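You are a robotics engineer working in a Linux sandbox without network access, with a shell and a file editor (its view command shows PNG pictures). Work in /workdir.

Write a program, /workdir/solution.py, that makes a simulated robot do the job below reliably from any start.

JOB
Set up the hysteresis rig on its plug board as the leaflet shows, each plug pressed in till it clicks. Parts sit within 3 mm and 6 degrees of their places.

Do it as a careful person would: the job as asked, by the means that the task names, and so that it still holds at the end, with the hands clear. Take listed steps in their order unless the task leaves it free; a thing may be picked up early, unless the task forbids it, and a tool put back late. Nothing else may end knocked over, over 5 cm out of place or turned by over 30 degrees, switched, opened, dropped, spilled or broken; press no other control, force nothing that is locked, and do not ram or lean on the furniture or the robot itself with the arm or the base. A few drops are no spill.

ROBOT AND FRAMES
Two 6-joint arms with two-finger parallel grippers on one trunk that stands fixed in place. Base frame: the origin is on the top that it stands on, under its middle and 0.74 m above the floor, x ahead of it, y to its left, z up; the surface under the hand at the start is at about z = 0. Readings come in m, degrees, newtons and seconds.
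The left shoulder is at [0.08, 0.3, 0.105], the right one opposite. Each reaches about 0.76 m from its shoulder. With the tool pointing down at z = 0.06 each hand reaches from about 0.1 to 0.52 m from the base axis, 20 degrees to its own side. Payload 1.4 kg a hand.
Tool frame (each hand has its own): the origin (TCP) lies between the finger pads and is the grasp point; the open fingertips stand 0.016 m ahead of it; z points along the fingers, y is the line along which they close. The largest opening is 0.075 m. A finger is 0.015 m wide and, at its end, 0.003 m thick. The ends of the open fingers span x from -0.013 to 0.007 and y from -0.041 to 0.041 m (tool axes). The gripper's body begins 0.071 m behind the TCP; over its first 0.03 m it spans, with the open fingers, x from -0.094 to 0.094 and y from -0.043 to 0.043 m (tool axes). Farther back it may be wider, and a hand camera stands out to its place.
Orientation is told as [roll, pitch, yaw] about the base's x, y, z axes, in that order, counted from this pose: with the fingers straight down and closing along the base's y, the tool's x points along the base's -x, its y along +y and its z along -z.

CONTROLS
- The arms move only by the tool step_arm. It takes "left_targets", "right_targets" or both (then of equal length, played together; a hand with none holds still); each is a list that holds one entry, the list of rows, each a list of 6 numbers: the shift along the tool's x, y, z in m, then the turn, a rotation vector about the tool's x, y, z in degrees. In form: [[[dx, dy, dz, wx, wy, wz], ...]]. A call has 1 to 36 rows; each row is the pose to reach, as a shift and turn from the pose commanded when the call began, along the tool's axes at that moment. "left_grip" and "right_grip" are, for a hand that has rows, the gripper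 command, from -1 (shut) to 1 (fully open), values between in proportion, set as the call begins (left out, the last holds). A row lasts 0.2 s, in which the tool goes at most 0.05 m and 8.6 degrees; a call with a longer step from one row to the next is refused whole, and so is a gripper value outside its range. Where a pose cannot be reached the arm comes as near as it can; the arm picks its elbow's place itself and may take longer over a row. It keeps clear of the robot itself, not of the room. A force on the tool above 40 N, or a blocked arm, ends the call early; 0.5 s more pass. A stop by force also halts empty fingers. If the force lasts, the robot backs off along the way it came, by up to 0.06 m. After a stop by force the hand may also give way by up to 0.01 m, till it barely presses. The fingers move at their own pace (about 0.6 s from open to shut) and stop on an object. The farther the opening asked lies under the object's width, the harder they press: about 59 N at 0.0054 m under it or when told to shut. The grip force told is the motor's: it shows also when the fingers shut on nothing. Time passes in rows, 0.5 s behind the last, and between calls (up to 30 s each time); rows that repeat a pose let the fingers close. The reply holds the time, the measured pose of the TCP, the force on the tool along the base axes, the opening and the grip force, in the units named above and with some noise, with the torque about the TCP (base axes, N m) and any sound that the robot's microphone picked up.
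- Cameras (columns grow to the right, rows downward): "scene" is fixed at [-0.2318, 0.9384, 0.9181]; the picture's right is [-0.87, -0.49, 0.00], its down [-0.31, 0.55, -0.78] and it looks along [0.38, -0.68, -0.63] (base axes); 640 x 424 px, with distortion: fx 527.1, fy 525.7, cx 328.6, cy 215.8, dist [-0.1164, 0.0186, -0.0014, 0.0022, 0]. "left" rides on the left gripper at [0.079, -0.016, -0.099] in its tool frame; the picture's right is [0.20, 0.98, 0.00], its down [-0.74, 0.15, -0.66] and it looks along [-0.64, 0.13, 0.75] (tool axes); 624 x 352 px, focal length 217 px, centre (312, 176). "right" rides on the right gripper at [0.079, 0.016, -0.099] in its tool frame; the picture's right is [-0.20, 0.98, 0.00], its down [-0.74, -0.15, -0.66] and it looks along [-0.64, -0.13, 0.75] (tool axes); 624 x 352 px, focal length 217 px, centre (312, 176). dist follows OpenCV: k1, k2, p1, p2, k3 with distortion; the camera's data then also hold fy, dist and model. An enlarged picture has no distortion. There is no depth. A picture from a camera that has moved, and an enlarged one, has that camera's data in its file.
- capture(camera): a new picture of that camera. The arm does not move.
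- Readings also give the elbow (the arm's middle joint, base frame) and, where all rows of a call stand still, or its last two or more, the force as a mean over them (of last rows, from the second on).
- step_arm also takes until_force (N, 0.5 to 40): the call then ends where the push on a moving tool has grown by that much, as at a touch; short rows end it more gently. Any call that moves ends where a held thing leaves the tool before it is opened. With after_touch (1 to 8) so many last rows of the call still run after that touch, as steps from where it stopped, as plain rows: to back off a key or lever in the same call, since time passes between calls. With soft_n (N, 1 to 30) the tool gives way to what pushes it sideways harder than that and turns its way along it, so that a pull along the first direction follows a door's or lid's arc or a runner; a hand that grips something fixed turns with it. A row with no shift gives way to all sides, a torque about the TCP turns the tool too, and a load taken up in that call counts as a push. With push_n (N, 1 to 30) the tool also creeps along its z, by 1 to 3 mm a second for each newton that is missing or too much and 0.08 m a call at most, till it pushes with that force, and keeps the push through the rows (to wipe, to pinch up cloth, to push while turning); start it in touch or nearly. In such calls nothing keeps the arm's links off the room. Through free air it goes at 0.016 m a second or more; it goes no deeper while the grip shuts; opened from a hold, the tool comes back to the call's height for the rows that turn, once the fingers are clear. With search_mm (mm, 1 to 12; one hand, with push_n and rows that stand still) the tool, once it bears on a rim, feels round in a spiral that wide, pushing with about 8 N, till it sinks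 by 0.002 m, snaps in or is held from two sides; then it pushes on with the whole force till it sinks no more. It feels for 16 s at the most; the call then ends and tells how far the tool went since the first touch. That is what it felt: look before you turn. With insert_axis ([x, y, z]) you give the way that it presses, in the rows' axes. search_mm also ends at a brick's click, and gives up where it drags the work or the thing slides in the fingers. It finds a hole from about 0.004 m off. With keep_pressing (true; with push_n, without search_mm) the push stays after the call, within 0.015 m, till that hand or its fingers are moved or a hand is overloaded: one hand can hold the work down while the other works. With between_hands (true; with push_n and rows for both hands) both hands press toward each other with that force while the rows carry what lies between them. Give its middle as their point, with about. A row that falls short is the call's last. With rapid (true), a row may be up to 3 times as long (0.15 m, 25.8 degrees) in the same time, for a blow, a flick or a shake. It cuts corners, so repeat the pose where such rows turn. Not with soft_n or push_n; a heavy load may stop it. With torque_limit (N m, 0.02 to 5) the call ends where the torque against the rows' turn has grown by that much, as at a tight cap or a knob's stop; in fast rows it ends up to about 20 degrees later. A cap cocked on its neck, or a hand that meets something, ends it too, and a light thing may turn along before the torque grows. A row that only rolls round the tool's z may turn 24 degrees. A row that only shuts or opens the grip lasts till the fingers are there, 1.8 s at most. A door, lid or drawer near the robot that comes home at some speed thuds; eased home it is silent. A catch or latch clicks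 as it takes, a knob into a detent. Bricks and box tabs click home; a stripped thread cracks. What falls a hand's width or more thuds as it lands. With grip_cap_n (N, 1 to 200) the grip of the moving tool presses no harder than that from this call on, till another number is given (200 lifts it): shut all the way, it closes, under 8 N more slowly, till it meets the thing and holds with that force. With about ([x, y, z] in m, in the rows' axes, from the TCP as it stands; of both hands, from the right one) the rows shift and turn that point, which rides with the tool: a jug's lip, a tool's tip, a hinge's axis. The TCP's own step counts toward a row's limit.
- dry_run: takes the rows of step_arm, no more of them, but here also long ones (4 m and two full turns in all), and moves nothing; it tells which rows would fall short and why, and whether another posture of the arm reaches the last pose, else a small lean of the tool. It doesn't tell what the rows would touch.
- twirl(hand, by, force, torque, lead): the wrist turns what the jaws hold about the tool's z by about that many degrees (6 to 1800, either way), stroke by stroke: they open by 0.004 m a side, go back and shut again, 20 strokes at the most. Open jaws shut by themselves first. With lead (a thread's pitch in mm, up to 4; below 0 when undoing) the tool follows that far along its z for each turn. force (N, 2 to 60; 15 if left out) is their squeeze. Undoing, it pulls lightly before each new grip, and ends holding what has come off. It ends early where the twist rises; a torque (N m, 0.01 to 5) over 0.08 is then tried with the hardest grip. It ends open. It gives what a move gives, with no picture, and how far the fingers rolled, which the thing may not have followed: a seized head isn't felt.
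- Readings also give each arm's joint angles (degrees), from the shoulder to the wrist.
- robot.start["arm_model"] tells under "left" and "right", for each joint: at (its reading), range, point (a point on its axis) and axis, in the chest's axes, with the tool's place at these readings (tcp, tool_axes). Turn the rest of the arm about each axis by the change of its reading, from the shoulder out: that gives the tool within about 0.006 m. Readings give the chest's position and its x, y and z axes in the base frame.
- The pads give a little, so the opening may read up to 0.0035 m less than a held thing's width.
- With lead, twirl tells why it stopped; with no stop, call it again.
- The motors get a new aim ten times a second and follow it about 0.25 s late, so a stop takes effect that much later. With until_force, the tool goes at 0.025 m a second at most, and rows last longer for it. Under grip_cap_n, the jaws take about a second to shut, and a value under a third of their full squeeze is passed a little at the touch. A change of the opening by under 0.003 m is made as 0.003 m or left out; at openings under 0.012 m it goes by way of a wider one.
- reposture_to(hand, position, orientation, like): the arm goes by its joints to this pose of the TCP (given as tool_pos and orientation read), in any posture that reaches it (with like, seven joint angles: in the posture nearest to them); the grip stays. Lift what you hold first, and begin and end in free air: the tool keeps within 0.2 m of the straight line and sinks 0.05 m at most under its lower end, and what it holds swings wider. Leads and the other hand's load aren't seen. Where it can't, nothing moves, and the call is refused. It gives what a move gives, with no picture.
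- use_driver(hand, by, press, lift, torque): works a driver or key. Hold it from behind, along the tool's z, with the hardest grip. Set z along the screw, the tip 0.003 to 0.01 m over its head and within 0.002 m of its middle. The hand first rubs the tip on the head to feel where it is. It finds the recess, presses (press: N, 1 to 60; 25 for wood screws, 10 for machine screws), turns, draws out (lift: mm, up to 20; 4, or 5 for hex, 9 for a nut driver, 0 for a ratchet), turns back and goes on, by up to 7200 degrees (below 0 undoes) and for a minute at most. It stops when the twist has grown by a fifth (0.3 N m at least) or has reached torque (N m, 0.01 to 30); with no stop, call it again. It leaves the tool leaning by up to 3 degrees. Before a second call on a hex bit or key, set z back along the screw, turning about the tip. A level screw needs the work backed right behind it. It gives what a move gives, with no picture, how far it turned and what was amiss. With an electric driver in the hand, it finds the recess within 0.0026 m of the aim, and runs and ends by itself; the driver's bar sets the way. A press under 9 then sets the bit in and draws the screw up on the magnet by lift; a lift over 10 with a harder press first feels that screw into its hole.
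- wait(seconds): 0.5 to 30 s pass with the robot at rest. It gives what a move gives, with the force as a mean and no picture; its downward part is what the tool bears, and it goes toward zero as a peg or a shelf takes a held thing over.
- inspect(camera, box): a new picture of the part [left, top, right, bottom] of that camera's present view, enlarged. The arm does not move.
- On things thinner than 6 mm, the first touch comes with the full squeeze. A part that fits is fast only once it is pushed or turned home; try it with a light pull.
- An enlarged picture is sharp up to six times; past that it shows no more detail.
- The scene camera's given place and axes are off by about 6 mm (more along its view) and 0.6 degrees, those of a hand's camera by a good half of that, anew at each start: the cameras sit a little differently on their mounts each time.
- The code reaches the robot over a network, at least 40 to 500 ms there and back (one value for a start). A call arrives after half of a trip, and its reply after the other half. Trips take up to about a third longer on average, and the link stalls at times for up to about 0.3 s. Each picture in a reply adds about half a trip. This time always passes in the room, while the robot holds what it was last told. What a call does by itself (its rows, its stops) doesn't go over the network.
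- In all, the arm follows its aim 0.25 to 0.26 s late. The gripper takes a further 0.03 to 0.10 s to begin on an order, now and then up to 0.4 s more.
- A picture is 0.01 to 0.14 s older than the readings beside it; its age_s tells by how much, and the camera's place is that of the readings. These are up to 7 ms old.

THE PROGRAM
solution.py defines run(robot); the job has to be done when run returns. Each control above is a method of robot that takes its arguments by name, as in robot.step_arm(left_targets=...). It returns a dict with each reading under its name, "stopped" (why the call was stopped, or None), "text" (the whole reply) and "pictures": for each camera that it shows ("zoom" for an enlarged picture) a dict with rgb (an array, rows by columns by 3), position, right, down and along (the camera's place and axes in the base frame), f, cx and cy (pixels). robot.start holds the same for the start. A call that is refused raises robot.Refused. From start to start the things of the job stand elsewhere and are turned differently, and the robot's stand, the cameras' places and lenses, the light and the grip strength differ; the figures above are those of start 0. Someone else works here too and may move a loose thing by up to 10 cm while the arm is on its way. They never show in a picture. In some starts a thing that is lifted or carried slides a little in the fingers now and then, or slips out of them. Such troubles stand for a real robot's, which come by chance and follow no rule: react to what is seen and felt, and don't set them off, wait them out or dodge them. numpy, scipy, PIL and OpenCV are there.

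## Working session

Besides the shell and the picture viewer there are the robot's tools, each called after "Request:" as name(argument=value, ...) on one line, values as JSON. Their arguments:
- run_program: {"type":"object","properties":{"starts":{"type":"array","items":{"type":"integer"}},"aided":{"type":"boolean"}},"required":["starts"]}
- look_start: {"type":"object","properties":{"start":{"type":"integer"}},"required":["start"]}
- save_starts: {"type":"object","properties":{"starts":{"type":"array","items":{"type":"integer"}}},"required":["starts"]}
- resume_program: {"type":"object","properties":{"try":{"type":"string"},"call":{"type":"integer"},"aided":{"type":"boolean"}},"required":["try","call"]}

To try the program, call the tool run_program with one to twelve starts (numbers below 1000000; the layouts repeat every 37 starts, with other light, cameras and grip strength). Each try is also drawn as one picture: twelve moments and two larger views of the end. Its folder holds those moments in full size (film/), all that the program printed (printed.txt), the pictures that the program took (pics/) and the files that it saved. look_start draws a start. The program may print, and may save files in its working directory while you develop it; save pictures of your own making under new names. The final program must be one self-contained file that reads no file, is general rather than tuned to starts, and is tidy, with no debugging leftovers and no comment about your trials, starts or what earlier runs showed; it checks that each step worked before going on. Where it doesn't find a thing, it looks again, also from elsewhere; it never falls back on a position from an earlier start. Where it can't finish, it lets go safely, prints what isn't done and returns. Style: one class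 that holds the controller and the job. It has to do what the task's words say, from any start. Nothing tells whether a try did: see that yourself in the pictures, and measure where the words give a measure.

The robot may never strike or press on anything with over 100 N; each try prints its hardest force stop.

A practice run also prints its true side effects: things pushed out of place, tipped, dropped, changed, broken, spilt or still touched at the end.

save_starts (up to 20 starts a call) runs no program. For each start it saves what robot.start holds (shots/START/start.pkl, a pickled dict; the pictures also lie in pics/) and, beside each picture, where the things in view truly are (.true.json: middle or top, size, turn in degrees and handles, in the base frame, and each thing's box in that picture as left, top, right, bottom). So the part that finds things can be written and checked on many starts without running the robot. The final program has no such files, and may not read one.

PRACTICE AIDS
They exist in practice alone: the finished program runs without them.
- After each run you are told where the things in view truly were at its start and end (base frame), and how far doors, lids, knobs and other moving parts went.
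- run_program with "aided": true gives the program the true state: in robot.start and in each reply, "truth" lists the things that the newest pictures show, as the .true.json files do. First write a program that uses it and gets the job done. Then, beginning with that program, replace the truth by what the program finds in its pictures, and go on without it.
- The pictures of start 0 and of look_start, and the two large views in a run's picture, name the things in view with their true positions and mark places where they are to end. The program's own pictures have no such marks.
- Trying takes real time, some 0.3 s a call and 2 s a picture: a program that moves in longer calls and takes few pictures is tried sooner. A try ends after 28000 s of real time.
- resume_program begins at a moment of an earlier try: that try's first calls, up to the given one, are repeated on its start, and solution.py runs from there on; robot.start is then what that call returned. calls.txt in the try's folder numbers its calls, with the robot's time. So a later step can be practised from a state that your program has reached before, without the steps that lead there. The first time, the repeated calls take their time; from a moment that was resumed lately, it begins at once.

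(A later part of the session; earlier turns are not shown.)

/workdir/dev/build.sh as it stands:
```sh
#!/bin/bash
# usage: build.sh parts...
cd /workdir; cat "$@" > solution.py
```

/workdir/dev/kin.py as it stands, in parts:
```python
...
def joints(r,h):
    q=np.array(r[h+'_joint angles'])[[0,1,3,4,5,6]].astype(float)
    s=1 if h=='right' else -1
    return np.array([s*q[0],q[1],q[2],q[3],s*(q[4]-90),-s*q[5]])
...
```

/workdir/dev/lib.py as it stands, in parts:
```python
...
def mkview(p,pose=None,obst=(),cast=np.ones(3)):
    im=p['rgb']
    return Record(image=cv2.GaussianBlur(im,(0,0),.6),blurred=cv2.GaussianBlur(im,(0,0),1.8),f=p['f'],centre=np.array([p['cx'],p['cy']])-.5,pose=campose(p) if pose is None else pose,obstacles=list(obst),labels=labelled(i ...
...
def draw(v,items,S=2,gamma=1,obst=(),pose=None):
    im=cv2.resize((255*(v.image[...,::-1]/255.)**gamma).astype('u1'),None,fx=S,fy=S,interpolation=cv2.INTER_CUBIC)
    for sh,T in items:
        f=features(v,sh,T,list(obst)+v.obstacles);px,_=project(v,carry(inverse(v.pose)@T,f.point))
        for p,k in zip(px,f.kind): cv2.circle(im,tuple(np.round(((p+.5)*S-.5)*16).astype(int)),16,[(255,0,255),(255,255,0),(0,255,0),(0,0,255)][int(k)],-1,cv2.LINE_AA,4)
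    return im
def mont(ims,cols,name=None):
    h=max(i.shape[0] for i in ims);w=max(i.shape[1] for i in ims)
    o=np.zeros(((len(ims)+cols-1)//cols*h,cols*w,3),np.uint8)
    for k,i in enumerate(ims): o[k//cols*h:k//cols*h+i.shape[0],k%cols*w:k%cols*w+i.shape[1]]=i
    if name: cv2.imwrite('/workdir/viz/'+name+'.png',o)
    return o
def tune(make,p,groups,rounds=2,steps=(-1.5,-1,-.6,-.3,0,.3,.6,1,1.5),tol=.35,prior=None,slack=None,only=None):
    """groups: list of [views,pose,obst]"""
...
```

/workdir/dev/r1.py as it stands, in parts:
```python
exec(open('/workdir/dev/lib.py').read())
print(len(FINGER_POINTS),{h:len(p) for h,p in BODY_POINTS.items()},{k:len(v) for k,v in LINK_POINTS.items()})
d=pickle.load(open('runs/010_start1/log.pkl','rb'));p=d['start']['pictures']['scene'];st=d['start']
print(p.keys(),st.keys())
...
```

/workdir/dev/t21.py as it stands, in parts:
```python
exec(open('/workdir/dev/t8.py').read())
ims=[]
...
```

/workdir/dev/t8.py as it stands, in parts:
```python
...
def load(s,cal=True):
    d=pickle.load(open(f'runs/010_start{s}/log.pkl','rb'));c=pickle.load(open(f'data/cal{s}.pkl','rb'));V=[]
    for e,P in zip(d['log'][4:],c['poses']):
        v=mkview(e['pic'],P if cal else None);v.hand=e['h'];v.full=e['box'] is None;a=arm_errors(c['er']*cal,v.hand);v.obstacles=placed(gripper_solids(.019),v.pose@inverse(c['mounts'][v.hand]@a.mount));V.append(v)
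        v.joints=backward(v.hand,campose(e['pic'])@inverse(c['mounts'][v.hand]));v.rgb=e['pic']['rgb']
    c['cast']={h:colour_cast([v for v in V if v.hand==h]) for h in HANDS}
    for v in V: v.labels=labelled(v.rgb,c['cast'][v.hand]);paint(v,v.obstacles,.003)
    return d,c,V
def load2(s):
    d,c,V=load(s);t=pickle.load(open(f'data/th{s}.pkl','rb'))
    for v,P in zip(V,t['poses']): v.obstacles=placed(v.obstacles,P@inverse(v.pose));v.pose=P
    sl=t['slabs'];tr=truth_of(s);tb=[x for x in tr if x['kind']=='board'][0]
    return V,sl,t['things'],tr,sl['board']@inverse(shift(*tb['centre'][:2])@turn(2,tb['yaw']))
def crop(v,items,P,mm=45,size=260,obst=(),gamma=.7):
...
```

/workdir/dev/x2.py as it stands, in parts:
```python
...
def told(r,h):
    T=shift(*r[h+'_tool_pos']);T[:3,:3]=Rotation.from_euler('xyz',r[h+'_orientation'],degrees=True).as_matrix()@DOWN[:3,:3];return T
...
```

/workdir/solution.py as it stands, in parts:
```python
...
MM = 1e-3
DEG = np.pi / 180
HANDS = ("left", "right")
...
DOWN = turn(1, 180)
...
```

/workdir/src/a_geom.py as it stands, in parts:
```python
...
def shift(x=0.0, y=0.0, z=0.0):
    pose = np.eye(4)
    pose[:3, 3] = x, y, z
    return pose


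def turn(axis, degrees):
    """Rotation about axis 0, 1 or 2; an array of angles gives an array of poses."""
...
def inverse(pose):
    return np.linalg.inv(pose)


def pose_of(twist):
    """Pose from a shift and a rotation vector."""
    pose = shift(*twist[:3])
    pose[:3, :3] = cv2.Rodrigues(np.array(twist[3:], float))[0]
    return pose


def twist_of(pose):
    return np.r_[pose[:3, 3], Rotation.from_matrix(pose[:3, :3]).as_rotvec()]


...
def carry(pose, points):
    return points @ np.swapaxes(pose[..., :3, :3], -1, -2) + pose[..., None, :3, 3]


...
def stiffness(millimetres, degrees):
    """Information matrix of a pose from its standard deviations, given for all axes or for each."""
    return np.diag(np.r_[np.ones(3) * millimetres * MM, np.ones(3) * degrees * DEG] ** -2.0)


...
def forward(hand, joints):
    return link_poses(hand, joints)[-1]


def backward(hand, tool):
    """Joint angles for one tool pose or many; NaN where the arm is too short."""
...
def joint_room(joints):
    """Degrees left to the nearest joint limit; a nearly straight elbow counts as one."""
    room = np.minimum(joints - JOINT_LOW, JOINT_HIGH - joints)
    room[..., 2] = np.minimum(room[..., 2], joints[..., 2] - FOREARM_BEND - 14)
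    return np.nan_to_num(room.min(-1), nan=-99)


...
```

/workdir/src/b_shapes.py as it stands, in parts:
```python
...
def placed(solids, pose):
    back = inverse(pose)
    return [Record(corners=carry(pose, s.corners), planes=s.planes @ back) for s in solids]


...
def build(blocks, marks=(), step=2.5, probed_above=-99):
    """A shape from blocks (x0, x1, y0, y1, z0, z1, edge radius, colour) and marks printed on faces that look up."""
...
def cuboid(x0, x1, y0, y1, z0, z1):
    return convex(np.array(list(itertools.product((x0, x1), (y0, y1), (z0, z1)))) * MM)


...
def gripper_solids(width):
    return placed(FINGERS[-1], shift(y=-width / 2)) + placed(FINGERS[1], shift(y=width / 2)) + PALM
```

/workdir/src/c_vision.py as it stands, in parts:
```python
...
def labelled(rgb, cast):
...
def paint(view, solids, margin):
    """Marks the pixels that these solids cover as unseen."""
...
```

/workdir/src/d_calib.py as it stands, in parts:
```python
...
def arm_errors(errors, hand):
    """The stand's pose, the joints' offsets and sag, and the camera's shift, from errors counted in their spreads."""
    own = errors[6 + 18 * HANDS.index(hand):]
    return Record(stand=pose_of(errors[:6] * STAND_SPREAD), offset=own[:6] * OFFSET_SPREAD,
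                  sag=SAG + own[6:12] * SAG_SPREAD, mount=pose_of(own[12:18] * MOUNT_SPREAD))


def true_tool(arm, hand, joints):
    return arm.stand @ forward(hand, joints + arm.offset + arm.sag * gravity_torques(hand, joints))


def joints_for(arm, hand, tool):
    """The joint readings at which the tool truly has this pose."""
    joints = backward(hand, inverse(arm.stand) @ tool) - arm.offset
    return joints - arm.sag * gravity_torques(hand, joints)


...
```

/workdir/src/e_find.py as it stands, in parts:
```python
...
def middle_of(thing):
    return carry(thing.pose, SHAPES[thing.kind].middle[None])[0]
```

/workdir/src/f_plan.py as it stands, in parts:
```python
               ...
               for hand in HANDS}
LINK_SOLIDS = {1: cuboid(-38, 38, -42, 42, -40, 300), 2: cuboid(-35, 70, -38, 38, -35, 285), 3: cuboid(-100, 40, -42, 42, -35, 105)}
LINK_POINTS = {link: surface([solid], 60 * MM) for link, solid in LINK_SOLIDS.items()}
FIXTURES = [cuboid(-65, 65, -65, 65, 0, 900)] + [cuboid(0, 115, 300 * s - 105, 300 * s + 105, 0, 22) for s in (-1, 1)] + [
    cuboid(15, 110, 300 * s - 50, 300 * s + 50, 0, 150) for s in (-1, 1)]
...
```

View /workdir/viz/f.png

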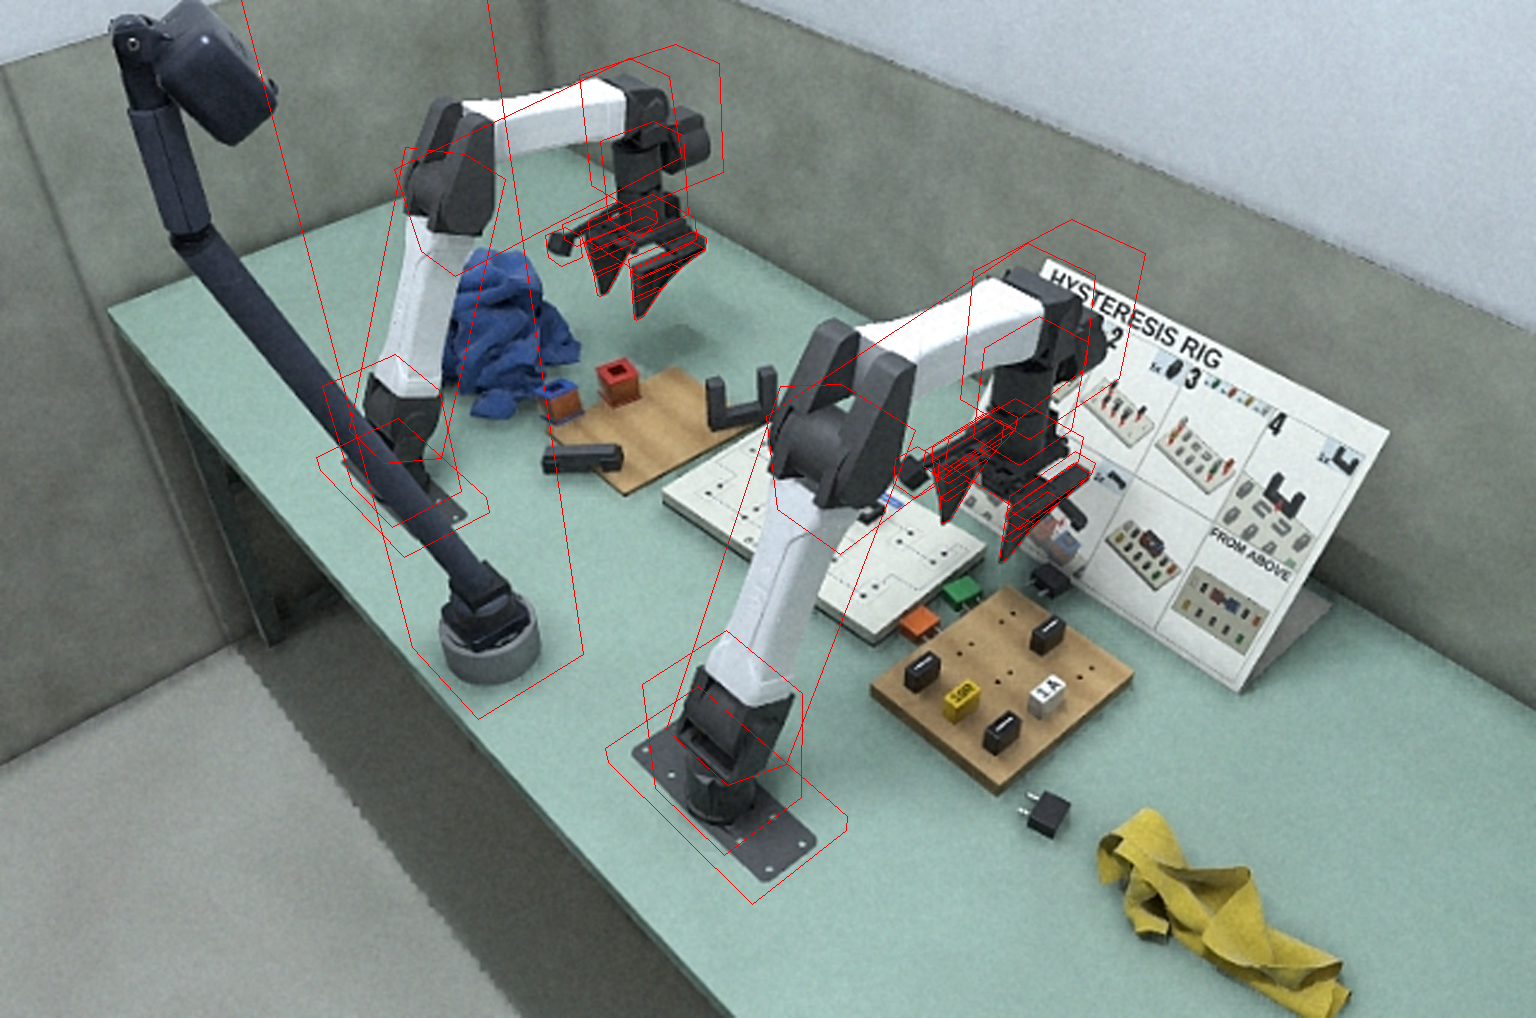

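```bash
cd /workdir; python3 - <<'E'
p='src/f_plan.py';s=open(p).read()
s=s.replace("2: cuboid(-35, 70, -38, 38, -35, 285), 3: cuboid(-100, 40, -42, 42, -35, 105)","2: cuboid(-85, 32, -36, 36, -30, 280), 3: cuboid(-97, 35, -36, 36, 10, 105)")
s=s.replace("cuboid(-65, 65, -65, 65, 0, 900)","cuboid(-120, 45, -50, 50, 0, 400)").replace("cuboid(0, 115, 300 * s - 105, 300 * s + 105, 0, 22)","cuboid(20, 100, 300 * s - 102, 300 * s + 102, 0, 20)")
open(p,'w').write(s)
E
cat > dev/base.py <<'E'
import pickle, time
PARK = (-40, -15, 105, 80, 0, 0)
def mirrored(hand, joints):
    return np.array(joints, float) * (1 if hand == "right" else np.array([-1, 1, 1, 1, -1, -1]))
def camera_pose(picture):
    u, _, v = np.linalg.svd(np.c_[picture["right"], picture["down"], picture["along"]])
    pose = shift(*picture["position"]); pose[:3, :3] = u @ v
    return pose
np.set_printoptions(suppress=True,linewidth=170,precision=1)
def dd(A,B): return np.r_[(B[:3,3]-A[:3,3])*1000,Rotation.from_matrix(B[:3,:3]@A[:3,:3].T).as_rotvec()/DEG]
class Rig:
    def __init__(self, robot, state):
        self.robot = robot; self.log=[]
        self.told, self.joints, self.width = {}, {}, {}
        self.note(robot.start)
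        self.mounts=state['mounts']; self.arms={h:arm_errors(state['er'],h) for h in HANDS}; self.slabs=state['slabs']; self.cast=state['cast']
        self.parts=[Record(**t) for t in state['things']]
    def note(self, reply):
        self.reply=reply
        for hand in HANDS:
            pose = shift(*reply[hand + "_tool_pos"])
            pose[:3, :3] = Rotation.from_euler("xyz", reply[hand + "_orientation"], degrees=True).as_matrix() @ DOWN[:3, :3]
            self.told[hand], self.joints[hand], self.width[hand] = pose, backward(hand, pose), reply[hand + "_grip_width"]
    def tool(self, hand): return true_tool(self.arms[hand], hand, self.joints[hand])
    def rows(self,hand,path):
        return [(twist_of(inverse(self.told[hand]) @ p) / [1, 1, 1, DEG, DEG, DEG]).tolist() for p in forward(hand, path)]
    def follow(self, hand, path, step=.04, hold=1, grip=None, **options):
        path=np.array(path);dense=np.concatenate([np.linspace(a,b,30)[1:] for a,b in zip([self.joints[hand],*path],path)]);dense=np.r_[[self.joints[hand]],dense]
        P=forward(hand,dense);L=np.r_[0,np.cumsum([max(d/step,a/7.5) for d,a in map(apart,P,P[1:])])]
        at=np.linspace(0,L[-1],int(L[-1])+2)[1:];Q=np.stack([np.interp(at,L,c) for c in dense.T],1);Q=np.r_[Q,[Q[-1]]*hold] if hold else Q
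        if grip is not None: options[hand+'_grip']=float(np.clip(grip/.0375-1,-1,1))
        for k in range(0,len(Q),36):
            self.note(self.robot.step_arm(**{hand+'_targets':[self.rows(hand,Q[k:k+36])]},**options))
            if self.reply['stopped']: print('STOP',self.reply['stopped']);break
    def line(self,hand,pose,**k):
        T=self.tool(hand);tw=twist_of(inverse(T)@pose)
        self.follow(hand,joints_for(self.arms[hand],hand,np.array([T@pose_of(tw*f) for f in np.linspace(0,1,5)[1:]])),**k)
    def goto(self,hand,pose,**k):
        q=joints_for(self.arms[hand],hand,pose);assert joint_room(q)>0,q
        self.follow(hand,[q],**k)
    def still(self,hand,n=3,grip=None,**options):
        if grip is not None: options[hand+'_grip']=float(np.clip(grip/.0375-1,-1,1))
        self.note(self.robot.step_arm(**{hand+'_targets':[[[0]*6]*n]},**options))
    def look(self,hand,point,size):
        cam=self.tool(hand)@self.mounts[hand]@self.arms[hand].mount;p=carry(inverse(cam),point[None])[0]
        h=min(max(size*217/p[2],60),352);w=h*624/352;c=p[:2]/p[2]*217+(312,176)
        l,t=np.clip(c-(w/2,h/2),0,(624-w,352-h))
        pic=self.robot.inspect(camera=hand,box=[int(l),int(t),int(l+w),int(t+h)])['pictures']['zoom'];im=pic['rgb']
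        v=Record(image=cv2.GaussianBlur(im,(0,0),.6),blurred=cv2.GaussianBlur(im,(0,0),1.8),f=pic['f'],centre=np.array([pic['cx'],pic['cy']])-.5,pose=cam,obstacles=placed(gripper_solids(self.width[hand]),self.tool(hand)),labels=labelled(im,self.cast[hand]))
        paint(v,v.obstacles,.001);self.log.append(dict(pic=pic,pose=cam,tool=self.tool(hand),width=self.width[hand],hand=hand,fits=[]));return v
    def fit(self,v,kind,pose,prior,reaches,obst=(),tag=''):
        f=fit([v],SHAPES[kind],pose,prior,reaches,obst);self.log[-1]['fits'].append((kind,f.pose));print(tag,kind,round(f.score,2),int(f.count),dd(pose,f.pose));return f
    def say(self,tag,hand,target=None):
        r=self.reply;print(tag,round(r['time'],1),'F',np.array(r[hand+'_force']),'w',r[hand+'_grip_width'],r[hand+'_grip_force'],dd(target,self.tool(hand)) if target is not None else '')
    def extra(self):
        print('   >',' | '.join(l for l in self.reply['text'].split('\n') if not l.startswith(('left_','right_','chest','time'))))
    def save(self): pickle.dump(self.log,open('log.pkl','wb'))
E
cat > dev/mkstate.py <<'E'
exec(open('/workdir/dev/t8.py').read())
import base64
s=int(sys.argv[1]);d,c,V=load(s);t=pickle.load(open(f'data/th{s}.pkl','rb'))
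st=dict(er=c['er'],slabs=c['slabs'],mounts=c['mounts'],cast=c['cast'],things=[dict(kind=x.kind,pose=x.pose,seated=x.seated) for x in t['things']])
def conv(o):
    if isinstance(o,np.ndarray): return 'np.array(%s)'%o.round(6).tolist()
    if isinstance(o,dict): return '{'+','.join(f'{k!r}:{conv(v)}' for k,v in o.items())+'}'
    if isinstance(o,list): return '['+','.join(map(conv,o))+']'
    return repr(o)
open(f'data/state{s}.py','w').write('STATE='+conv(st)+'\n')
E
python3 dev/mkstate.py 1; cat > dev/x3.py <<'E'
def run(robot):
    R=Rig(robot,STATE);h='right'
    try:
        R.follow('left',[mirrored('left',PARK)])
        for part,sock,mode in((R.parts[4],(60,-52),0),(R.parts[1],(92,40),1),(R.parts[2],(0,-52),2)):
            def best(P):
                o=[P@turn(2,a)@shift(z=.021)@DOWN for a in(0,180)];return max(o,key=lambda T:joint_room(joints_for(R.arms[h],h,T)))
            G=turn(2,90)@shift(z=.021)@DOWN
            P=max([part.pose,part.pose@turn(2,180)],key=lambda P:joint_room(joints_for(R.arms[h],h,P@G)))
            R.goto(h,shift(z=.06)@P@G,grip=.03);R.say('pre',h,shift(z=.06)@P@G)
            v=R.look(h,middle_of(part),.07);P=R.fit(v,'link',P,stiffness((2,2,1),(1,1,2)),(3,2,1,1)).pose
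            R.line(h,shift(z=.02)@P@G,step=.02);R.line(h,P@G,step=.01);R.say('at',h,P@G)
            R.still(h,1,grip=0);R.say('shut',h,P@G);R.extra()
            v=R.look(h,middle_of(part),.06);f=R.fit(v,'link',P,stiffness(2,2),(2,1,1))
            for z in(.006,.012,.05):
                R.line(h,shift(z=z)@P@G,step=.005 if z<.02 else .02);R.say('lift',h,shift(z=z)@P@G);R.extra()
            v=R.look(h,R.tool(h)[:3,3]-[0,0,.012],.06);f=R.fit(v,'link',R.tool(h)@inverse(G),stiffness((1,2,2),2),(3,2,1,1));G=inverse(f.pose)@R.tool(h)
            B=R.slabs['board'];S0=shift(sock[0]*MM,sock[1]*MM,.026)
            S0=max([S0,S0@turn(2,180)],key=lambda S:joint_room(joints_for(R.arms[h],h,B@S@G)))
            R.goto(h,B@S0@shift(z=.05)@G);R.line(h,B@S0@shift(z=.02)@G,step=.015)
            for it in range(3):
                v=R.look(h,(B@S0)[:3,3]+[0,0,.012],.09 if it else .16)
                f=R.fit(v,'link',R.tool(h)@inverse(G),stiffness((.5,1,1),1),(2,1,1));G=inverse(f.pose)@R.tool(h)
                B=R.fit(v,'board',B,stiffness((3,3,1),(.4,.4,1)),(4,2,1,1),placed(SHAPES['link'].solids,f.pose)).pose
                print('err',dd(B@S0@shift(z=.02),f.pose))
                if it<2: R.line(h,B@S0@shift(z=.02)@G,step=.01)
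            goal=B@S0@G
            if mode==0:
                R.line(h,shift(z=.006)@goal,step=.003);R.say('in',h,goal);R.extra()
                R.still(h,10,push_n=25);R.say('push',h,goal);R.extra()
            elif mode==1:
                R.line(h,shift(x=.002,z=.015)@goal,step=.003);R.say('in',h,goal)
                R.still(h,3,push_n=25,search_mm=4);R.say('search',h,goal);R.extra()
            else:
                for z in(.008,.003,0,-.003,-.006):
                    R.line(h,shift(z=z)@goal,step=.003);R.say('in',h,goal);R.extra()
            R.still(h,2,grip=.03);R.say('open',h,goal);R.extra()
            R.line(h,shift(z=.06)@goal,step=.02);R.say('up',h,shift(z=.06)@goal)
            v=R.look(h,(B@S0)[:3,3],.12);B=R.fit(v,'board',B,stiffness((3,3,1),(.4,.4,1)),(4,2,1,1),placed(SHAPES['link'].solids,B@S0)).pose
            R.fit(v,'link',B@S0,stiffness((.5,.5,5),1),(4,2,1,1))
    finally: R.save()
E
bash dev/build.sh src/[a-f]_*.py dev/base.py data/state1.py dev/x3.py; python3 -c "import solution"
```

```text
(no output)
```

Request:
run_program(starts=[1])

```text
start 1: the program ran to its end; ended at 96 s after 70 calls; force stops 0; side effects: none; picture: runs/011_start1/film.png
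truly, at the start (base frame, m): plug board middle [0.38, -0.094, 0.019], turned -86.0 degrees; ferrite core middle [0.446, 0.119, 0.043], turned 159.0 degrees; red coil middle [0.363, 0.267, 0.028], turned 80.0 degrees; blue coil middle [0.285, 0.288, 0.025], turned 87.0 degrees; ferrite yoke middle [0.245, 0.182, 0.019], turned 134.0 degrees; fuse plug middle [0.355, -0.442, 0.027], turned -90.0 degrees; yellow resistor plug middle [0.289, -0.39, 0.027], turned -90.0 degrees; orange resistor plug middle [0.352, -0.284, 0.009], turned -115.0 degrees; capacitor plug middle [0.42, -0.282, 0.009], turned -103.0 degrees; link plug middle [0.289, -0.338, 0.027], turned -90.0 degrees; link plug middle [0.289, -0.442, 0.027], turned -90.0 degrees; link plug middle [0.264, -0.517, 0.009], turned -75.0 degrees; link plug middle [0.421, -0.39, 0.027], turned -90.0 degrees; link plug middle [0.502, -0.325, 0.009], turned 4.0 degrees; plug block middle [0.355, -0.39, 0.01], turned -90.0 degrees; coil board middle [0.355, 0.19, 0.004], turned -90.0 degrees
truly, at the end (base frame, m): plug board middle [0.38, -0.094, 0.019], turned -86.0 degrees; ferrite core middle [0.446, 0.119, 0.043], turned 159.0 degrees; red coil middle [0.363, 0.267, 0.028], turned 80.0 degrees; blue coil middle [0.285, 0.288, 0.025], turned 87.0 degrees; ferrite yoke middle [0.245, 0.182, 0.019], turned 134.0 degrees; fuse plug middle [0.355, -0.446, 0.027], turned -90.0 degrees; yellow resistor plug middle [0.289, -0.395, 0.027], turned -90.0 degrees; orange resistor plug middle [0.352, -0.284, 0.009], turned 91.0 degrees; capacitor plug middle [0.42, -0.282, 0.009], turned -103.0 degrees; link plug middle [0.332, -0.159, 0.045], turned -86.0 degrees; link plug middle [0.426, -0.183, 0.035], turned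 -86.0 degrees; link plug middle [0.264, -0.517, 0.009], turned -75.0 degrees; link plug middle [0.328, -0.097, 0.033], turned -86.0 degrees; link plug middle [0.502, -0.325, 0.009], turned 4.0 degrees; blue t-shirt middle [0.287, 0.473, 0.044], its own corners (two of the hem, then the upper outer ends) [[0.193, 0.464, 0.003], [0.297, 0.491, 0.002], [0.206, 0.344, 0.012], [0.218, 0.532, 0.001]], the middle of its top edge [0.397, 0.44, 0.005], 12% lying open; coil board middle [0.355, 0.19, 0.004], turned -90.0 degrees
t joints allow a turn about the tool's z of: [110.0, -130.0]
up 66.7 F [-2.4 -0.4 -2.1] w 0.03 0.1 [ 1.5  2.1 -7.7  0.3 -0.2  0.3]
 board 0.77 164 [-1.1  0.9 -0.  -0.1 -0.   0.2]
 link 0.81 86 [ 0.5 -1.1  0.2 -1.5  0.5 -0.6]
pre 69.0 F [ 3.9 -0.3  0.4] w 0.03 0.0 [ 3.6  0.9  4.7 -0.  -0.1  0.1]
 link 0.71 86 [ 0.6 -3.9 -0.5 -3.6  1.6  0.8]
at 72.2 F [ 1.1 -0.2  1. ] w 0.03 0.1 [-0.2 -2.  -1.2 -0.2 -0.2  0. ]
shut 73.3 F [ 4.9 -0.1  3.8] w 0.0171 49.9 [-0.1 -1.6 -1.3 -0.1 -0.2 -0.2]
   > right joints allow a turn about the tool's z of: [130.0, -110.0]
 link 0.45 62 [-0.6 -1.6  2.5 -1.4  0.3 -0.3]
lift 74.8 F [-4.4  1.4 -0.7] w 0.0171 49.4 [ 0.1 -0.  -3.2 -0.2 -0.1  0.1]
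   > right joints allow a turn about the tool's z of: [130.0, -110.0]
lift 76.1 F [ 0.2 -0.3 -2. ] w 0.0171 49.7 [ 0.1 -0.3 -0.9 -0.2  0.   0.1]
   > right joints allow a turn about the tool's z of: [130.0, -110.0]
lift 77.4 F [-2.8  0.5 -1.5] w 0.0171 49.4 [ 1.1  0.4 -0.3 -0.2  0.   0.1]
   > right joints allow a turn about the tool's z of: [130.0, -110.0]
 link 0.51 51 [ 0.5 -0.4  2.9 -1.6 -0.1  0.3]
 link 0.62 51 [ 0.8 -0.2 -0.9 -0.  -0.6 -0.5]
 board 0.65 470 [0.7 0.9 0.6 0.1 0.1 0. ]
err [ 2.   2.2  1.9 -0.  -0.9 -0.5]
 link 0.61 51 [-0.5 -0.1  0.5 -0.4  0.4 -0. ]
 board 0.48 121 [ 0.9 -1.5 -0.  -0.  -0.  -0.2]
err [-0.4  2.7 -0.9 -0.2  0.4 -0.4]
 link 0.62 51 [-0.1 -0.1  0.1 -0.2  0.1 -0.2]
 board 0.46 121 [ 0.4 -0.1  0.7  0.1 -0.1  0. ]
err [-0.9  1.  -1.2 -0.3  0.4 -0.4]
in 86.4 F [3.7 2.1 7.9] w 0.0171 50.2 [-1.1  0.3 11.7  0.5  0.2  0.1]
   > right joints allow a turn about the tool's z of: [90.0, -150.0]
in 87.8 F [ 4.1 -1.6 21.3] w 0.0171 49.6 [-1.5  0.5 10.2  0.6  0.1  0.1]
   > right joints allow a turn about the tool's z of: [90.0, -150.0]
in 89.5 F [ 3.2 -2.6 30.8] w 0.0171 50.7 [-3.6 -0.9  4.7  0.2  1.   0.1]
   > right joints allow a turn about the tool's z of: [90.0, -150.0]
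in 91.0 F [-0.6 -1.4 25.7] w 0.0171 49.7 [-1.1 -0.5 -4.8 -0.3  0.4 -0.2]
   > right joints allow a turn about the tool's z of: [90.0, -150.0] | heard: snap
in 92.1 F [-1.2 -1.4 26.6] w 0.0171 50.0 [-1.3 -1.1 -5.8 -0.4  0.5 -0.2]
   > right joints allow a turn about the tool's z of: [90.0, -150.0]
open 94.4 F [-0.1 -1.   0.2] w 0.03 0.1 [-0.1  0.2 -1.6  0.1  0.1 -0.3]
   > right joints allow a turn about the tool's z of: [90.0, -150.0]
up 96.1 F [ 0.   0.3 -1.6] w 0.03 0.2 [  7.1   1.7 -19.6  -0.6  -1.5   0.5]
 board 0.59 187 [-0.9  0.7  0.  -0.  -0.1  0.2]
 link 0.79 86 [ 0.5 -1.3 -1.3 -2.   1.6 -0.7]
```

```bash
cd /workdir; grep -v "joints allow a turn about the tool's z of: \[[-0-9., ]*\]$" runs/011_start1/printed.txt | head -64; ls runs/011_start1
```

```text
pre 3.9 F [ 2.2 -0.4  0.6] w 0.0304 0.0 [ 1.  -0.4 -1.5  0.   0.4 -0.4]
 link 0.73 86 [ 1.3 -2.1 -0.6 -3.   1.3  0. ]
at 6.9 F [0.3 0.3 1.6] w 0.0304 0.0 [-0.2 -0.6  1.8 -0.1  0.1  0.1]
shut 7.9 F [2.2 1.1 3.5] w 0.0171 50.3 [-0.2  0.5  1.4  0.1  0.   0.2]
 link 0.49 51 [ 0.2  0.   1.2 -0.7 -0.4  0.6]
lift 9.2 F [ 0.6  0.2 -1.9] w 0.0171 50.0 [-0.4 -0.1 -1.8 -0.   0.  -0.1]
lift 10.5 F [ 1.3 -0.3 -2.1] w 0.0171 50.3 [ 0.6 -0.1  0.  -0.   0.2 -0.2]
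lift 11.8 F [-0.1  0.4 -2. ] w 0.0171 50.2 [ 1.4 -1.4 -1.1 -0.2 -0.1 -0.4]
 link 0.61 51 [-0.  -0.6  0.1 -1.2  0.7  0.3]
 link 0.58 51 [ 0.5 -0.1 -0.7  0.1  0.5 -0.5]
 board 0.68 344 [ 1.7 -0.8  0.8  0.1  0.1 -0.2]
err [-0.6 -1.3 -0.7 -0.2  0.5 -0.6]
 link 0.59 51 [-0.2 -0.   0.4 -0.2 -0.3  0. ]
 board 0.72 113 [-0.8  1.6  0.1 -0.1  0.1  0.3]
err [-0.7 -1.  -1.2 -0.3 -0.2 -0.5]
 link 0.6 51 [-0. -0.  0. -0.  0.  0.]
 board 0.69 115 [ 0.3 -0.6  0.1  0.   0.1 -0. ]
err [-0.9  0.1 -0.8  0.  -0.1 -0.2]
in 19.9 F [ 4.8  1.5 12.9] w 0.0171 49.5 [ 0.7  0.6 12.   0.4  0.   0.2]
push 22.6 F [ 2.4 -1.3 25.6] w 0.0171 49.9 [-1.4  0.   9.6  0.6  0.2  0.3]
open 24.7 F [ 0.3  0.3 -0.4] w 0.03 0.2 [ 0.2  0.5 12.6  0.9 -0.4  0.2]
up 26.2 F [-0.6  0.  -1. ] w 0.03 0.1 [  1.8  -0.2 -13.4  -0.2   0.4   0.4]
 board 0.73 173 [-0.5  0.  -0.1 -0.1 -0.   0.1]
 link 0.2 91 [-0.5  0.7  3.4  1.7 -1.6  6.5]
pre 28.9 F [ 3.2 -2.4  1.1] w 0.03 0.1 [-0.6 -0.1  5.2 -0.2 -0.  -0.4]
 link 0.71 86 [ 1.5 -3.3 -0.5 -3.4  1.4 -0.1]
at 31.9 F [-1.4  0.6  0. ] w 0.03 0.0 [ 0.7 -1.4 -0.2 -0.   0.1  0.1]
shut 33.0 F [-2.7  1.6  0.4] w 0.0171 49.7 [ 0.1 -1.6 -1.1 -0.   0.2 -0.3]
 link 0.32 67 [-0.7 -0.8  1.7  0.1  0.9  2.9]
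lift 34.5 F [ 0.5 -0.7 -2.1] w 0.0171 49.9 [ 1.2  0.3 -3.1 -0.2 -0.2  0.1]
lift 35.8 F [ 0.3 -0.4 -0.7] w 0.0171 49.8 [-0.5  0.5  0.2 -0.1 -0.2 -0. ]
lift 37.0 F [ 0.1  0.9 -1.4] w 0.0171 50.2 [ 2.5 -0.5  0.9  0.1  0.1 -0. ]
 link 0.58 52 [-0.4 -0.4  2.9 -1.3 -0.4 -0.2]
 link 0.61 53 [ 0.7 -0.2 -0.7 -0.1 -0.7 -0.5]
 board 0.78 201 [ 1.   0.4  1.   0.1 -0.1  0.1]
err [-3.9 -0.8 -2.1 -0.5 -0.  -0.3]
 link 0.64 52 [-0.4 -0.1  0.4 -0.4  0.3 -0. ]
 board 0.74 128 [-0.6 -0.9 -0.3  0.1  0.2 -0. ]
err [ 1.6  2.2  1.3 -0.4 -0.2 -0.4]
 link 0.61 52 [-0.   0.1 -0.   0.2  0.3  0.1]
 board 0.71 127 [ 1.1 -1.2  0.3 -0.  -0.1 -0.1]
err [-1.2  0.9 -0.9  0.1  0.8  0.1]
in 45.5 F [2.8 1.1 0.8] w 0.0171 49.7 [ 1.   0.2 14.6  0.3  0.3 -0.1]
search 63.6 F [-1.6 -0.3  7. ] w 0.0171 49.8 [ 0.5  1.3 -0.4  0.4  0.3  0. ]
   > right joints allow a turn about the tool's z of: [110.0, -130.0] | the right tool went since the first touch: [0.0004, 0.0, -0.0049]
open 65.2 F [2.1 0.1 0. ] w 0.03 0.0 [-0.1  0.9  0.4  0.4  0.2 -0.2]
up 66.7 F [-2.4 -0.4 -2.1] w 0.03 0.1 [ 1.5  2.1 -7.7  0.3 -0.2  0.3]
 board 0.77 164 [-1.1  0.9 -0.  -0.1 -0.   0.2]
 link 0.81 86 [ 0.5 -1.1  0.2 -1.5  0.5 -0.6]
pre 69.0 F [ 3.9 -0.3  0.4] w 0.03 0.0 [ 3.6  0.9  4.7 -0.  -0.1  0.1]
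 link 0.71 86 [ 0.6 -3.9 -0.5 -3.6  1.6  0.8]
at 72.2 F [ 1.1 -0.2  1. ] w 0.03 0.1 [-0.2 -2.  -1.2 -0.2 -0.2  0. ]
shut 73.3 F [ 4.9 -0.1  3.8] w 0.0171 49.9 [-0.1 -1.6 -1.3 -0.1 -0.2 -0.2]
 link 0.45 62 [-0.6 -1.6  2.5 -1.4  0.3 -0.3]
lift 74.8 F [-4.4  1.4 -0.7] w 0.0171 49.4 [ 0.1 -0.  -3.2 -0.2 -0.1  0.1]
lift 76.1 F [ 0.2 -0.3 -2. ] w 0.0171 49.7 [ 0.1 -0.3 -0.9 -0.2  0.   0.1]
lift 77.4 F [-2.8  0.5 -1.5] w 0.0171 49.4 [ 1.1  0.4 -0.3 -0.2  0.   0.1]
 link 0.51 51 [ 0.5 -0.4  2.9 -1.6 -0.1  0.3]
 link 0.62 51 [ 0.8 -0.2 -0.9 -0.  -0.6 -0.5]
 board 0.65 470 [0.7 0.9 0.6 0.1 0.1 0. ]
err [ 2.   2.2  1.9 -0.  -0.9 -0.5]
 link 0.61 51 [-0.5 -0.1  0.5 -0.4  0.4 -0. ]
 board 0.48 121 [ 0.9 -1.5 -0.  -0.  -0.  -0.2]
err [-0.4  2.7 -0.9 -0.2  0.4 -0.4]
calls.txt
film
film.png
log.pkl
pics
printed.txt
solution.py
```

```bash
cd /workdir; cat > dev/v8.py <<'E'
exec(open('/workdir/dev/lib.py').read())
L=pickle.load(open(sys.argv[1]+'/log.pkl','rb'));ims=[]
for i in map(int,sys.argv[2:]):
    e=L[i];v=mkview(e['pic'],e['pose'],placed(gripper_solids(e['width']),e['tool']))
    im=draw(v,[(SHAPES[k],T) for k,T in e['fits']],S=1,gamma=.7,obst=[]);cv2.putText(im,str(i),(3,15),0,.6,(0,0,255),2);ims.append(im)
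mont(ims,2 if len(ims)<5 else 3,'f')
E
python3 dev/v8.py runs/011_start1 0 1 2 3 5 6 9 10 13
```

```text
(no output)
```

View /workdir/viz/f.png

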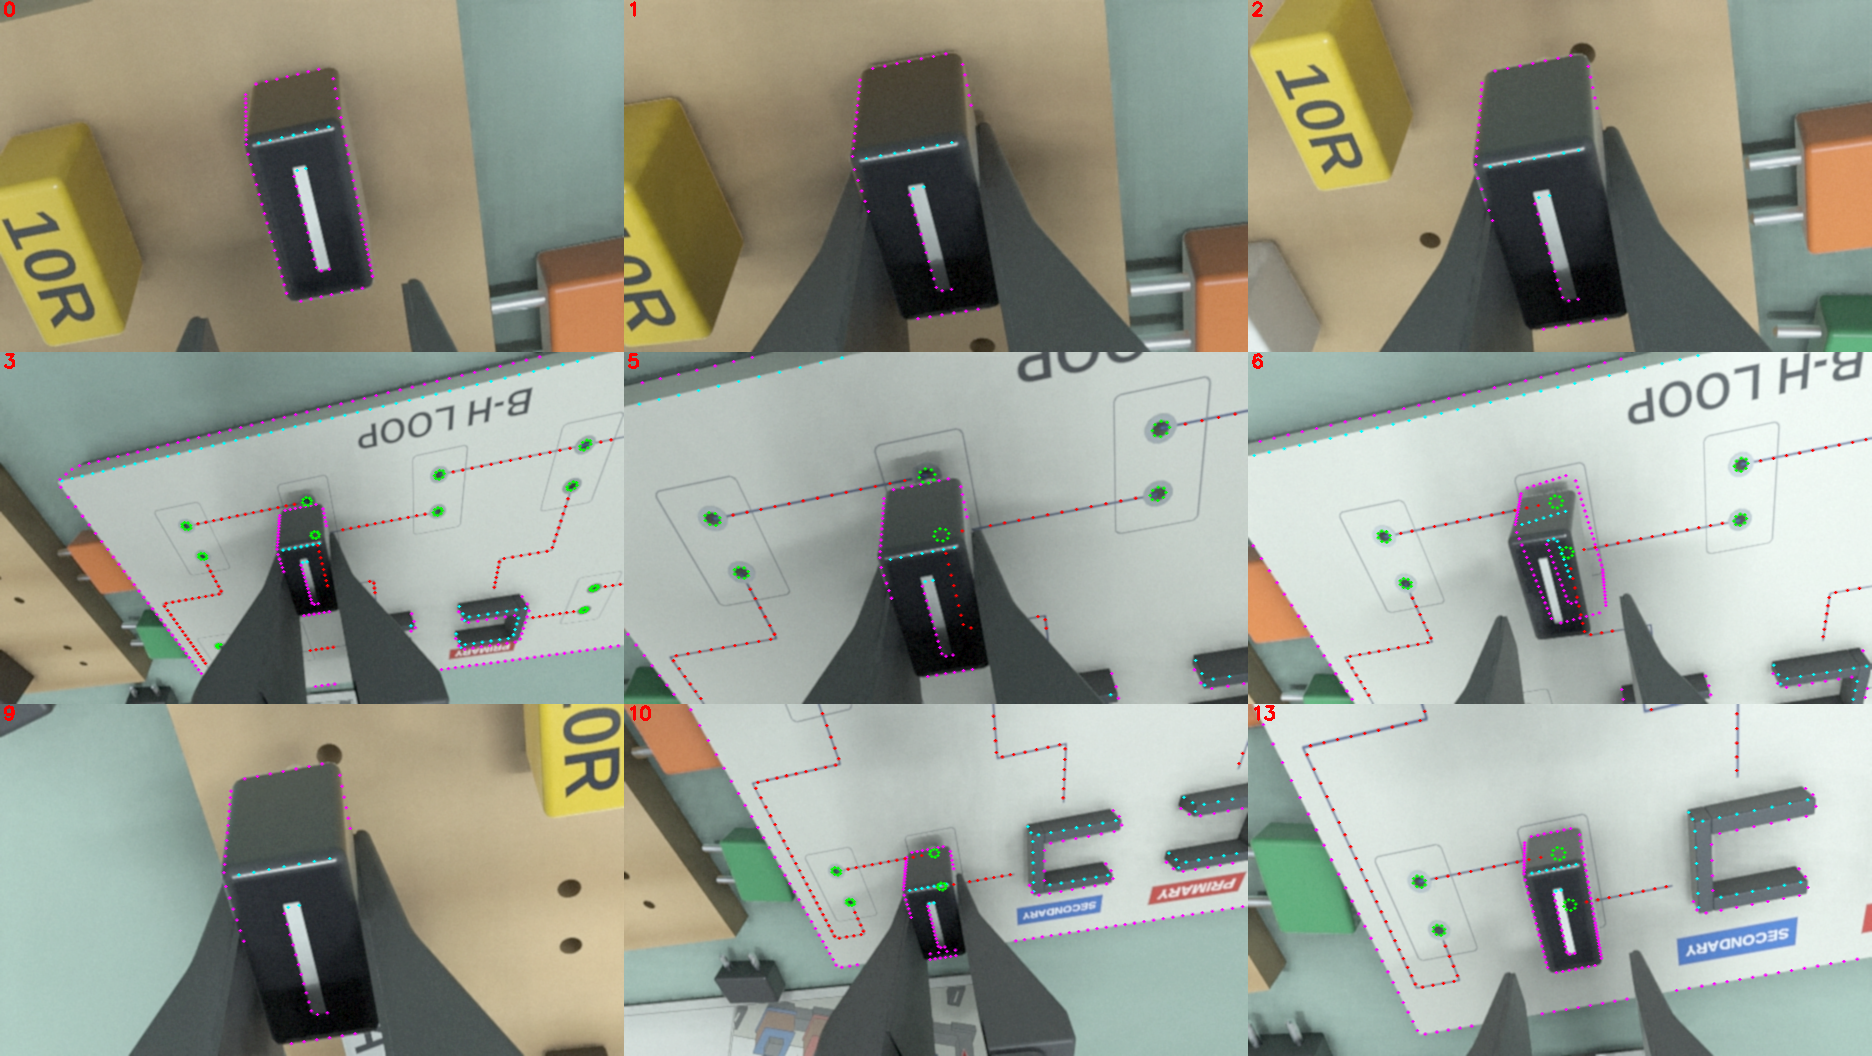

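```bash
cd /workdir; export OMP_NUM_THREADS=1
cat > dev/t22.py <<'E'
exec(open('/workdir/dev/lib.py').read())
exec(open('data/state1.py').read())
L=pickle.load(open('runs/011_start1/log.pkl','rb'))
def mk(w=9,l=18,h=28,r=1.4,bw=1.6,bl=11):
    return build([(-w,w,-l,l,0,h,r,'dark'),(-bw,bw,-bl,bl,h,h+.2,0,'white')],step=1.5)
def view(i):
    e=L[i];v=mkview(e['pic'],e['pose'],placed(gripper_solids(e['width']),e['tool']),STATE['cast']['right']);paint(v,v.obstacles,.001);return v
G=[]
for i,sock,z in((13,(92,40),.028),(20,(0,-52),.026)):
    v=view(i);B=dict(L[i]['fits'])['board'];S=B@shift(sock[0]*MM,sock[1]*MM,z)
    B=fit([v],SHAPES['board'],B,stiffness(5,2),(2,1,.7),placed(mk().solids,S)).pose;G.append([[v],B@shift(sock[0]*MM,sock[1]*MM,z),[]])
p=tune(mk,dict(w=9,l=18,h=28,r=1.4,bw=1.6,bl=11),G[1:],rounds=2,steps=np.arange(-1,1.01,.1),tol=.2,prior=stiffness(.001,.001))
ims=[crop(g[0][0],[(mk(),g[1])],g[1][:3,3]+[0,0,.014],28,620) for g in G]+[crop(view(2),[],L[2]['fits'][0][1][:3,3]+[0,0,.014],28,620)]
mont(ims,3,'f')
for sh in(SHAPES['link'],mk(),mk(r=2),mk(**p)):
    for i in(2,9,16):
        v=view(i);T=L[i]['tool'];P=T@inverse(turn(2,90)@shift(z=.021)@DOWN);f=fit([v],sh,P,stiffness((1,3,3),(2,.5,.5)),(3,2,1,.7));print(round(f.score,2),(twist_of(inverse(P)@f.pose)*[1e3,1e3,1e3,57,57,57]).round(1),end=' ')
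    print()
E
python3 dev/t22.py
```

```text
{'w': np.float64(9.0), 'l': np.float64(17.3), 'h': np.float64(28.3), 'r': np.float64(1.4), 'bw': np.float64(1.7), 'bl': np.float64(11.0)} 0.625
{'w': np.float64(9.0), 'l': np.float64(17.3), 'h': np.float64(28.3), 'r': np.float64(1.4), 'bw': np.float64(1.7), 'bl': np.float64(11.0)} 0.625Traceback (most recent call last):
  File "/workdir/dev/t22.py", line 13, in <module>
    ims=[crop(g[0][0],[(mk(),g[1])],g[1][:3,3]+[0,0,.014],28,620) for g in G]+[crop(view(2),[],L[2]['fits'][0][1][:3,3]+[0,0,.014],28,620)]
         ^^^^
NameError: name 'crop' is not defined
```

View /workdir/viz/f.png

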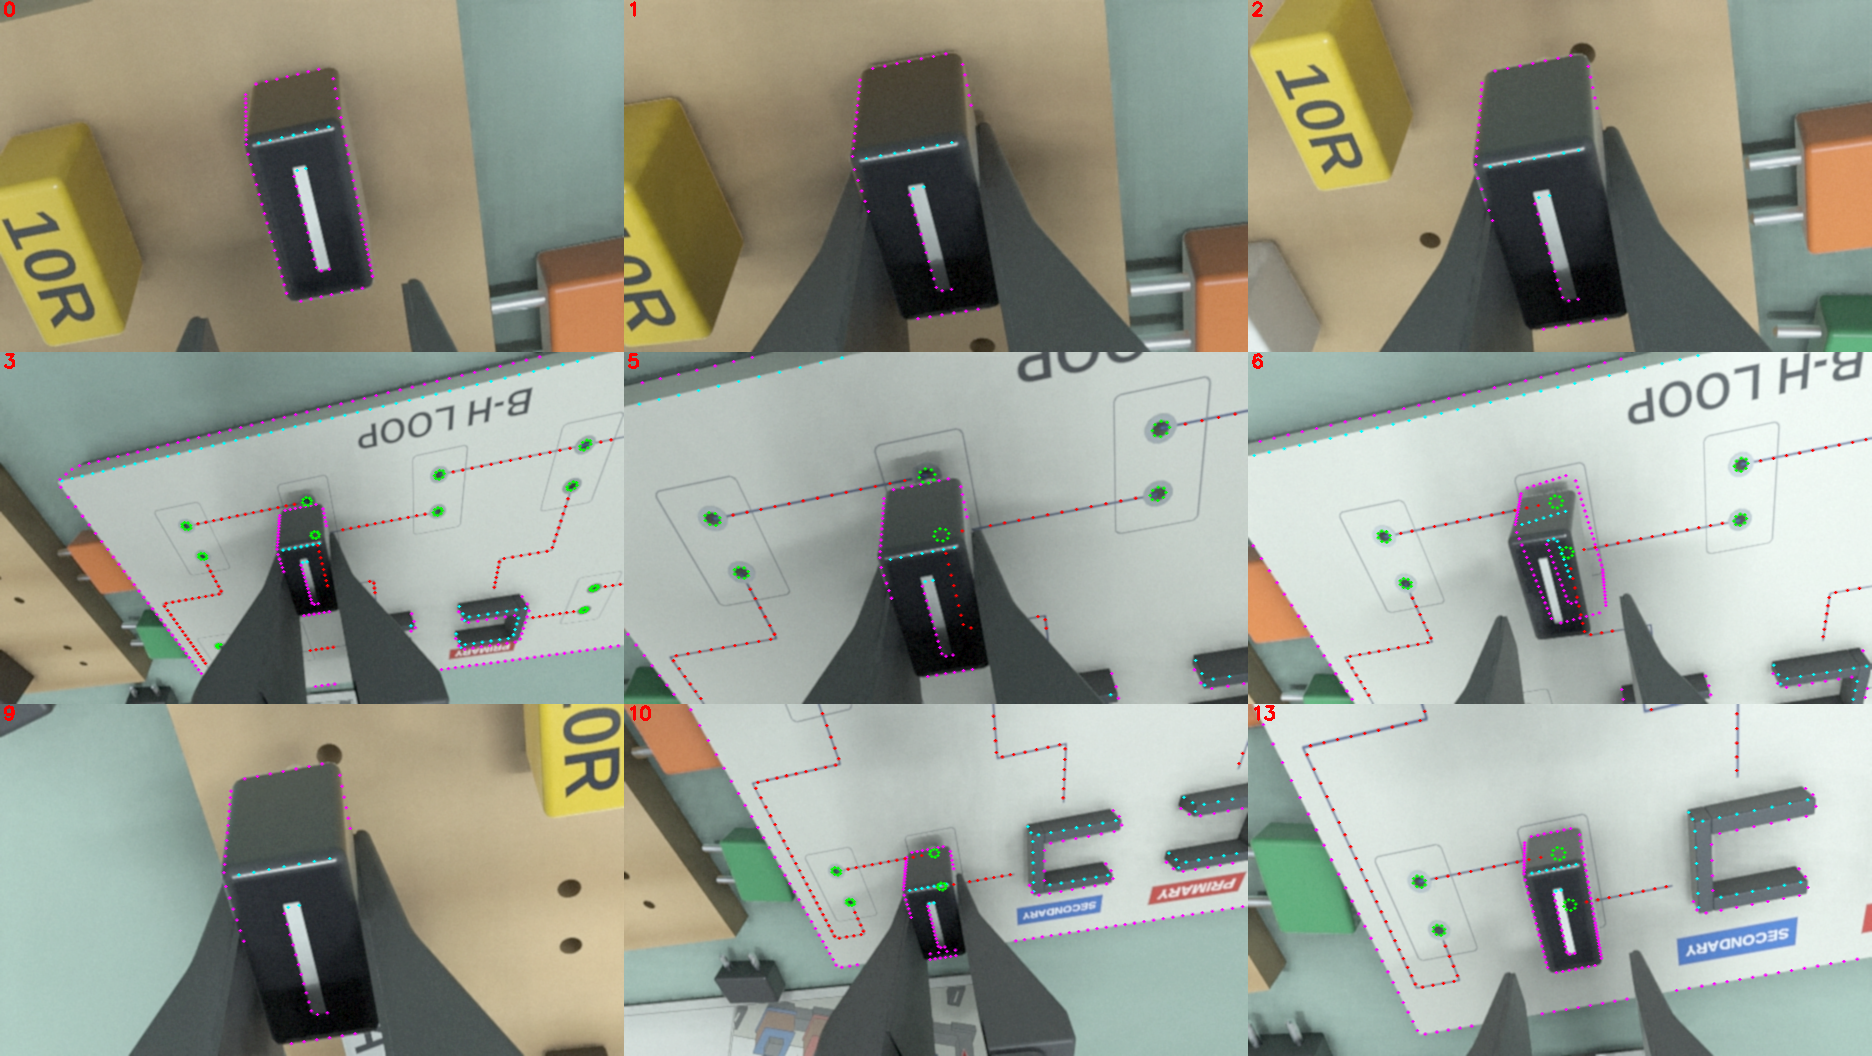

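```bash
cd /workdir; export OMP_NUM_THREADS=1; sed -i 's#dev/lib.py#dev/t8.py#' dev/t22.py; python3 dev/t22.py && echo ok
```

```text
{'w': np.float64(9.0), 'l': np.float64(17.3), 'h': np.float64(28.3), 'r': np.float64(1.4), 'bw': np.float64(1.7), 'bl': np.float64(11.0)} 0.625
{'w': np.float64(9.0), 'l': np.float64(17.3), 'h': np.float64(28.3), 'r': np.float64(1.4), 'bw': np.float64(1.7), 'bl': np.float64(11.0)} 0.625
0.61 [ 0.4 -0.1  0.1 -0.7 -0.7  0.5] 0.58 [ 0.3 -0.6  3.   0.4 -0.7  0.1] 0.49 [ 0.2  0.1  3.1 -0.  -0.9  0.4] 
0.63 [ 0.6  0.9 -1.5 -0.6 -0.7  0.5] 0.62 [ 0.4  0.3  1.5  0.4 -0.5  0.1] 0.53 [ 0.4  1.2  1.6  0.1 -0.8  0.4] 
0.61 [ 0.5  0.1 -0.4 -0.6 -0.9  0.5] 0.6 [ 0.3 -0.5  2.6  0.5 -0.7  0.1] 0.51 [ 0.3  0.4  2.6  0.2 -1.   0.4] 
0.6 [ 0.2 -0.7  0.6  0.5 -0.9  0.6] 0.58 [ 0.  -1.5  3.5  0.5 -0.8  0.2] 0.49 [-0.  -0.5  3.7  1.1 -0.9  0.3] 
ok
```

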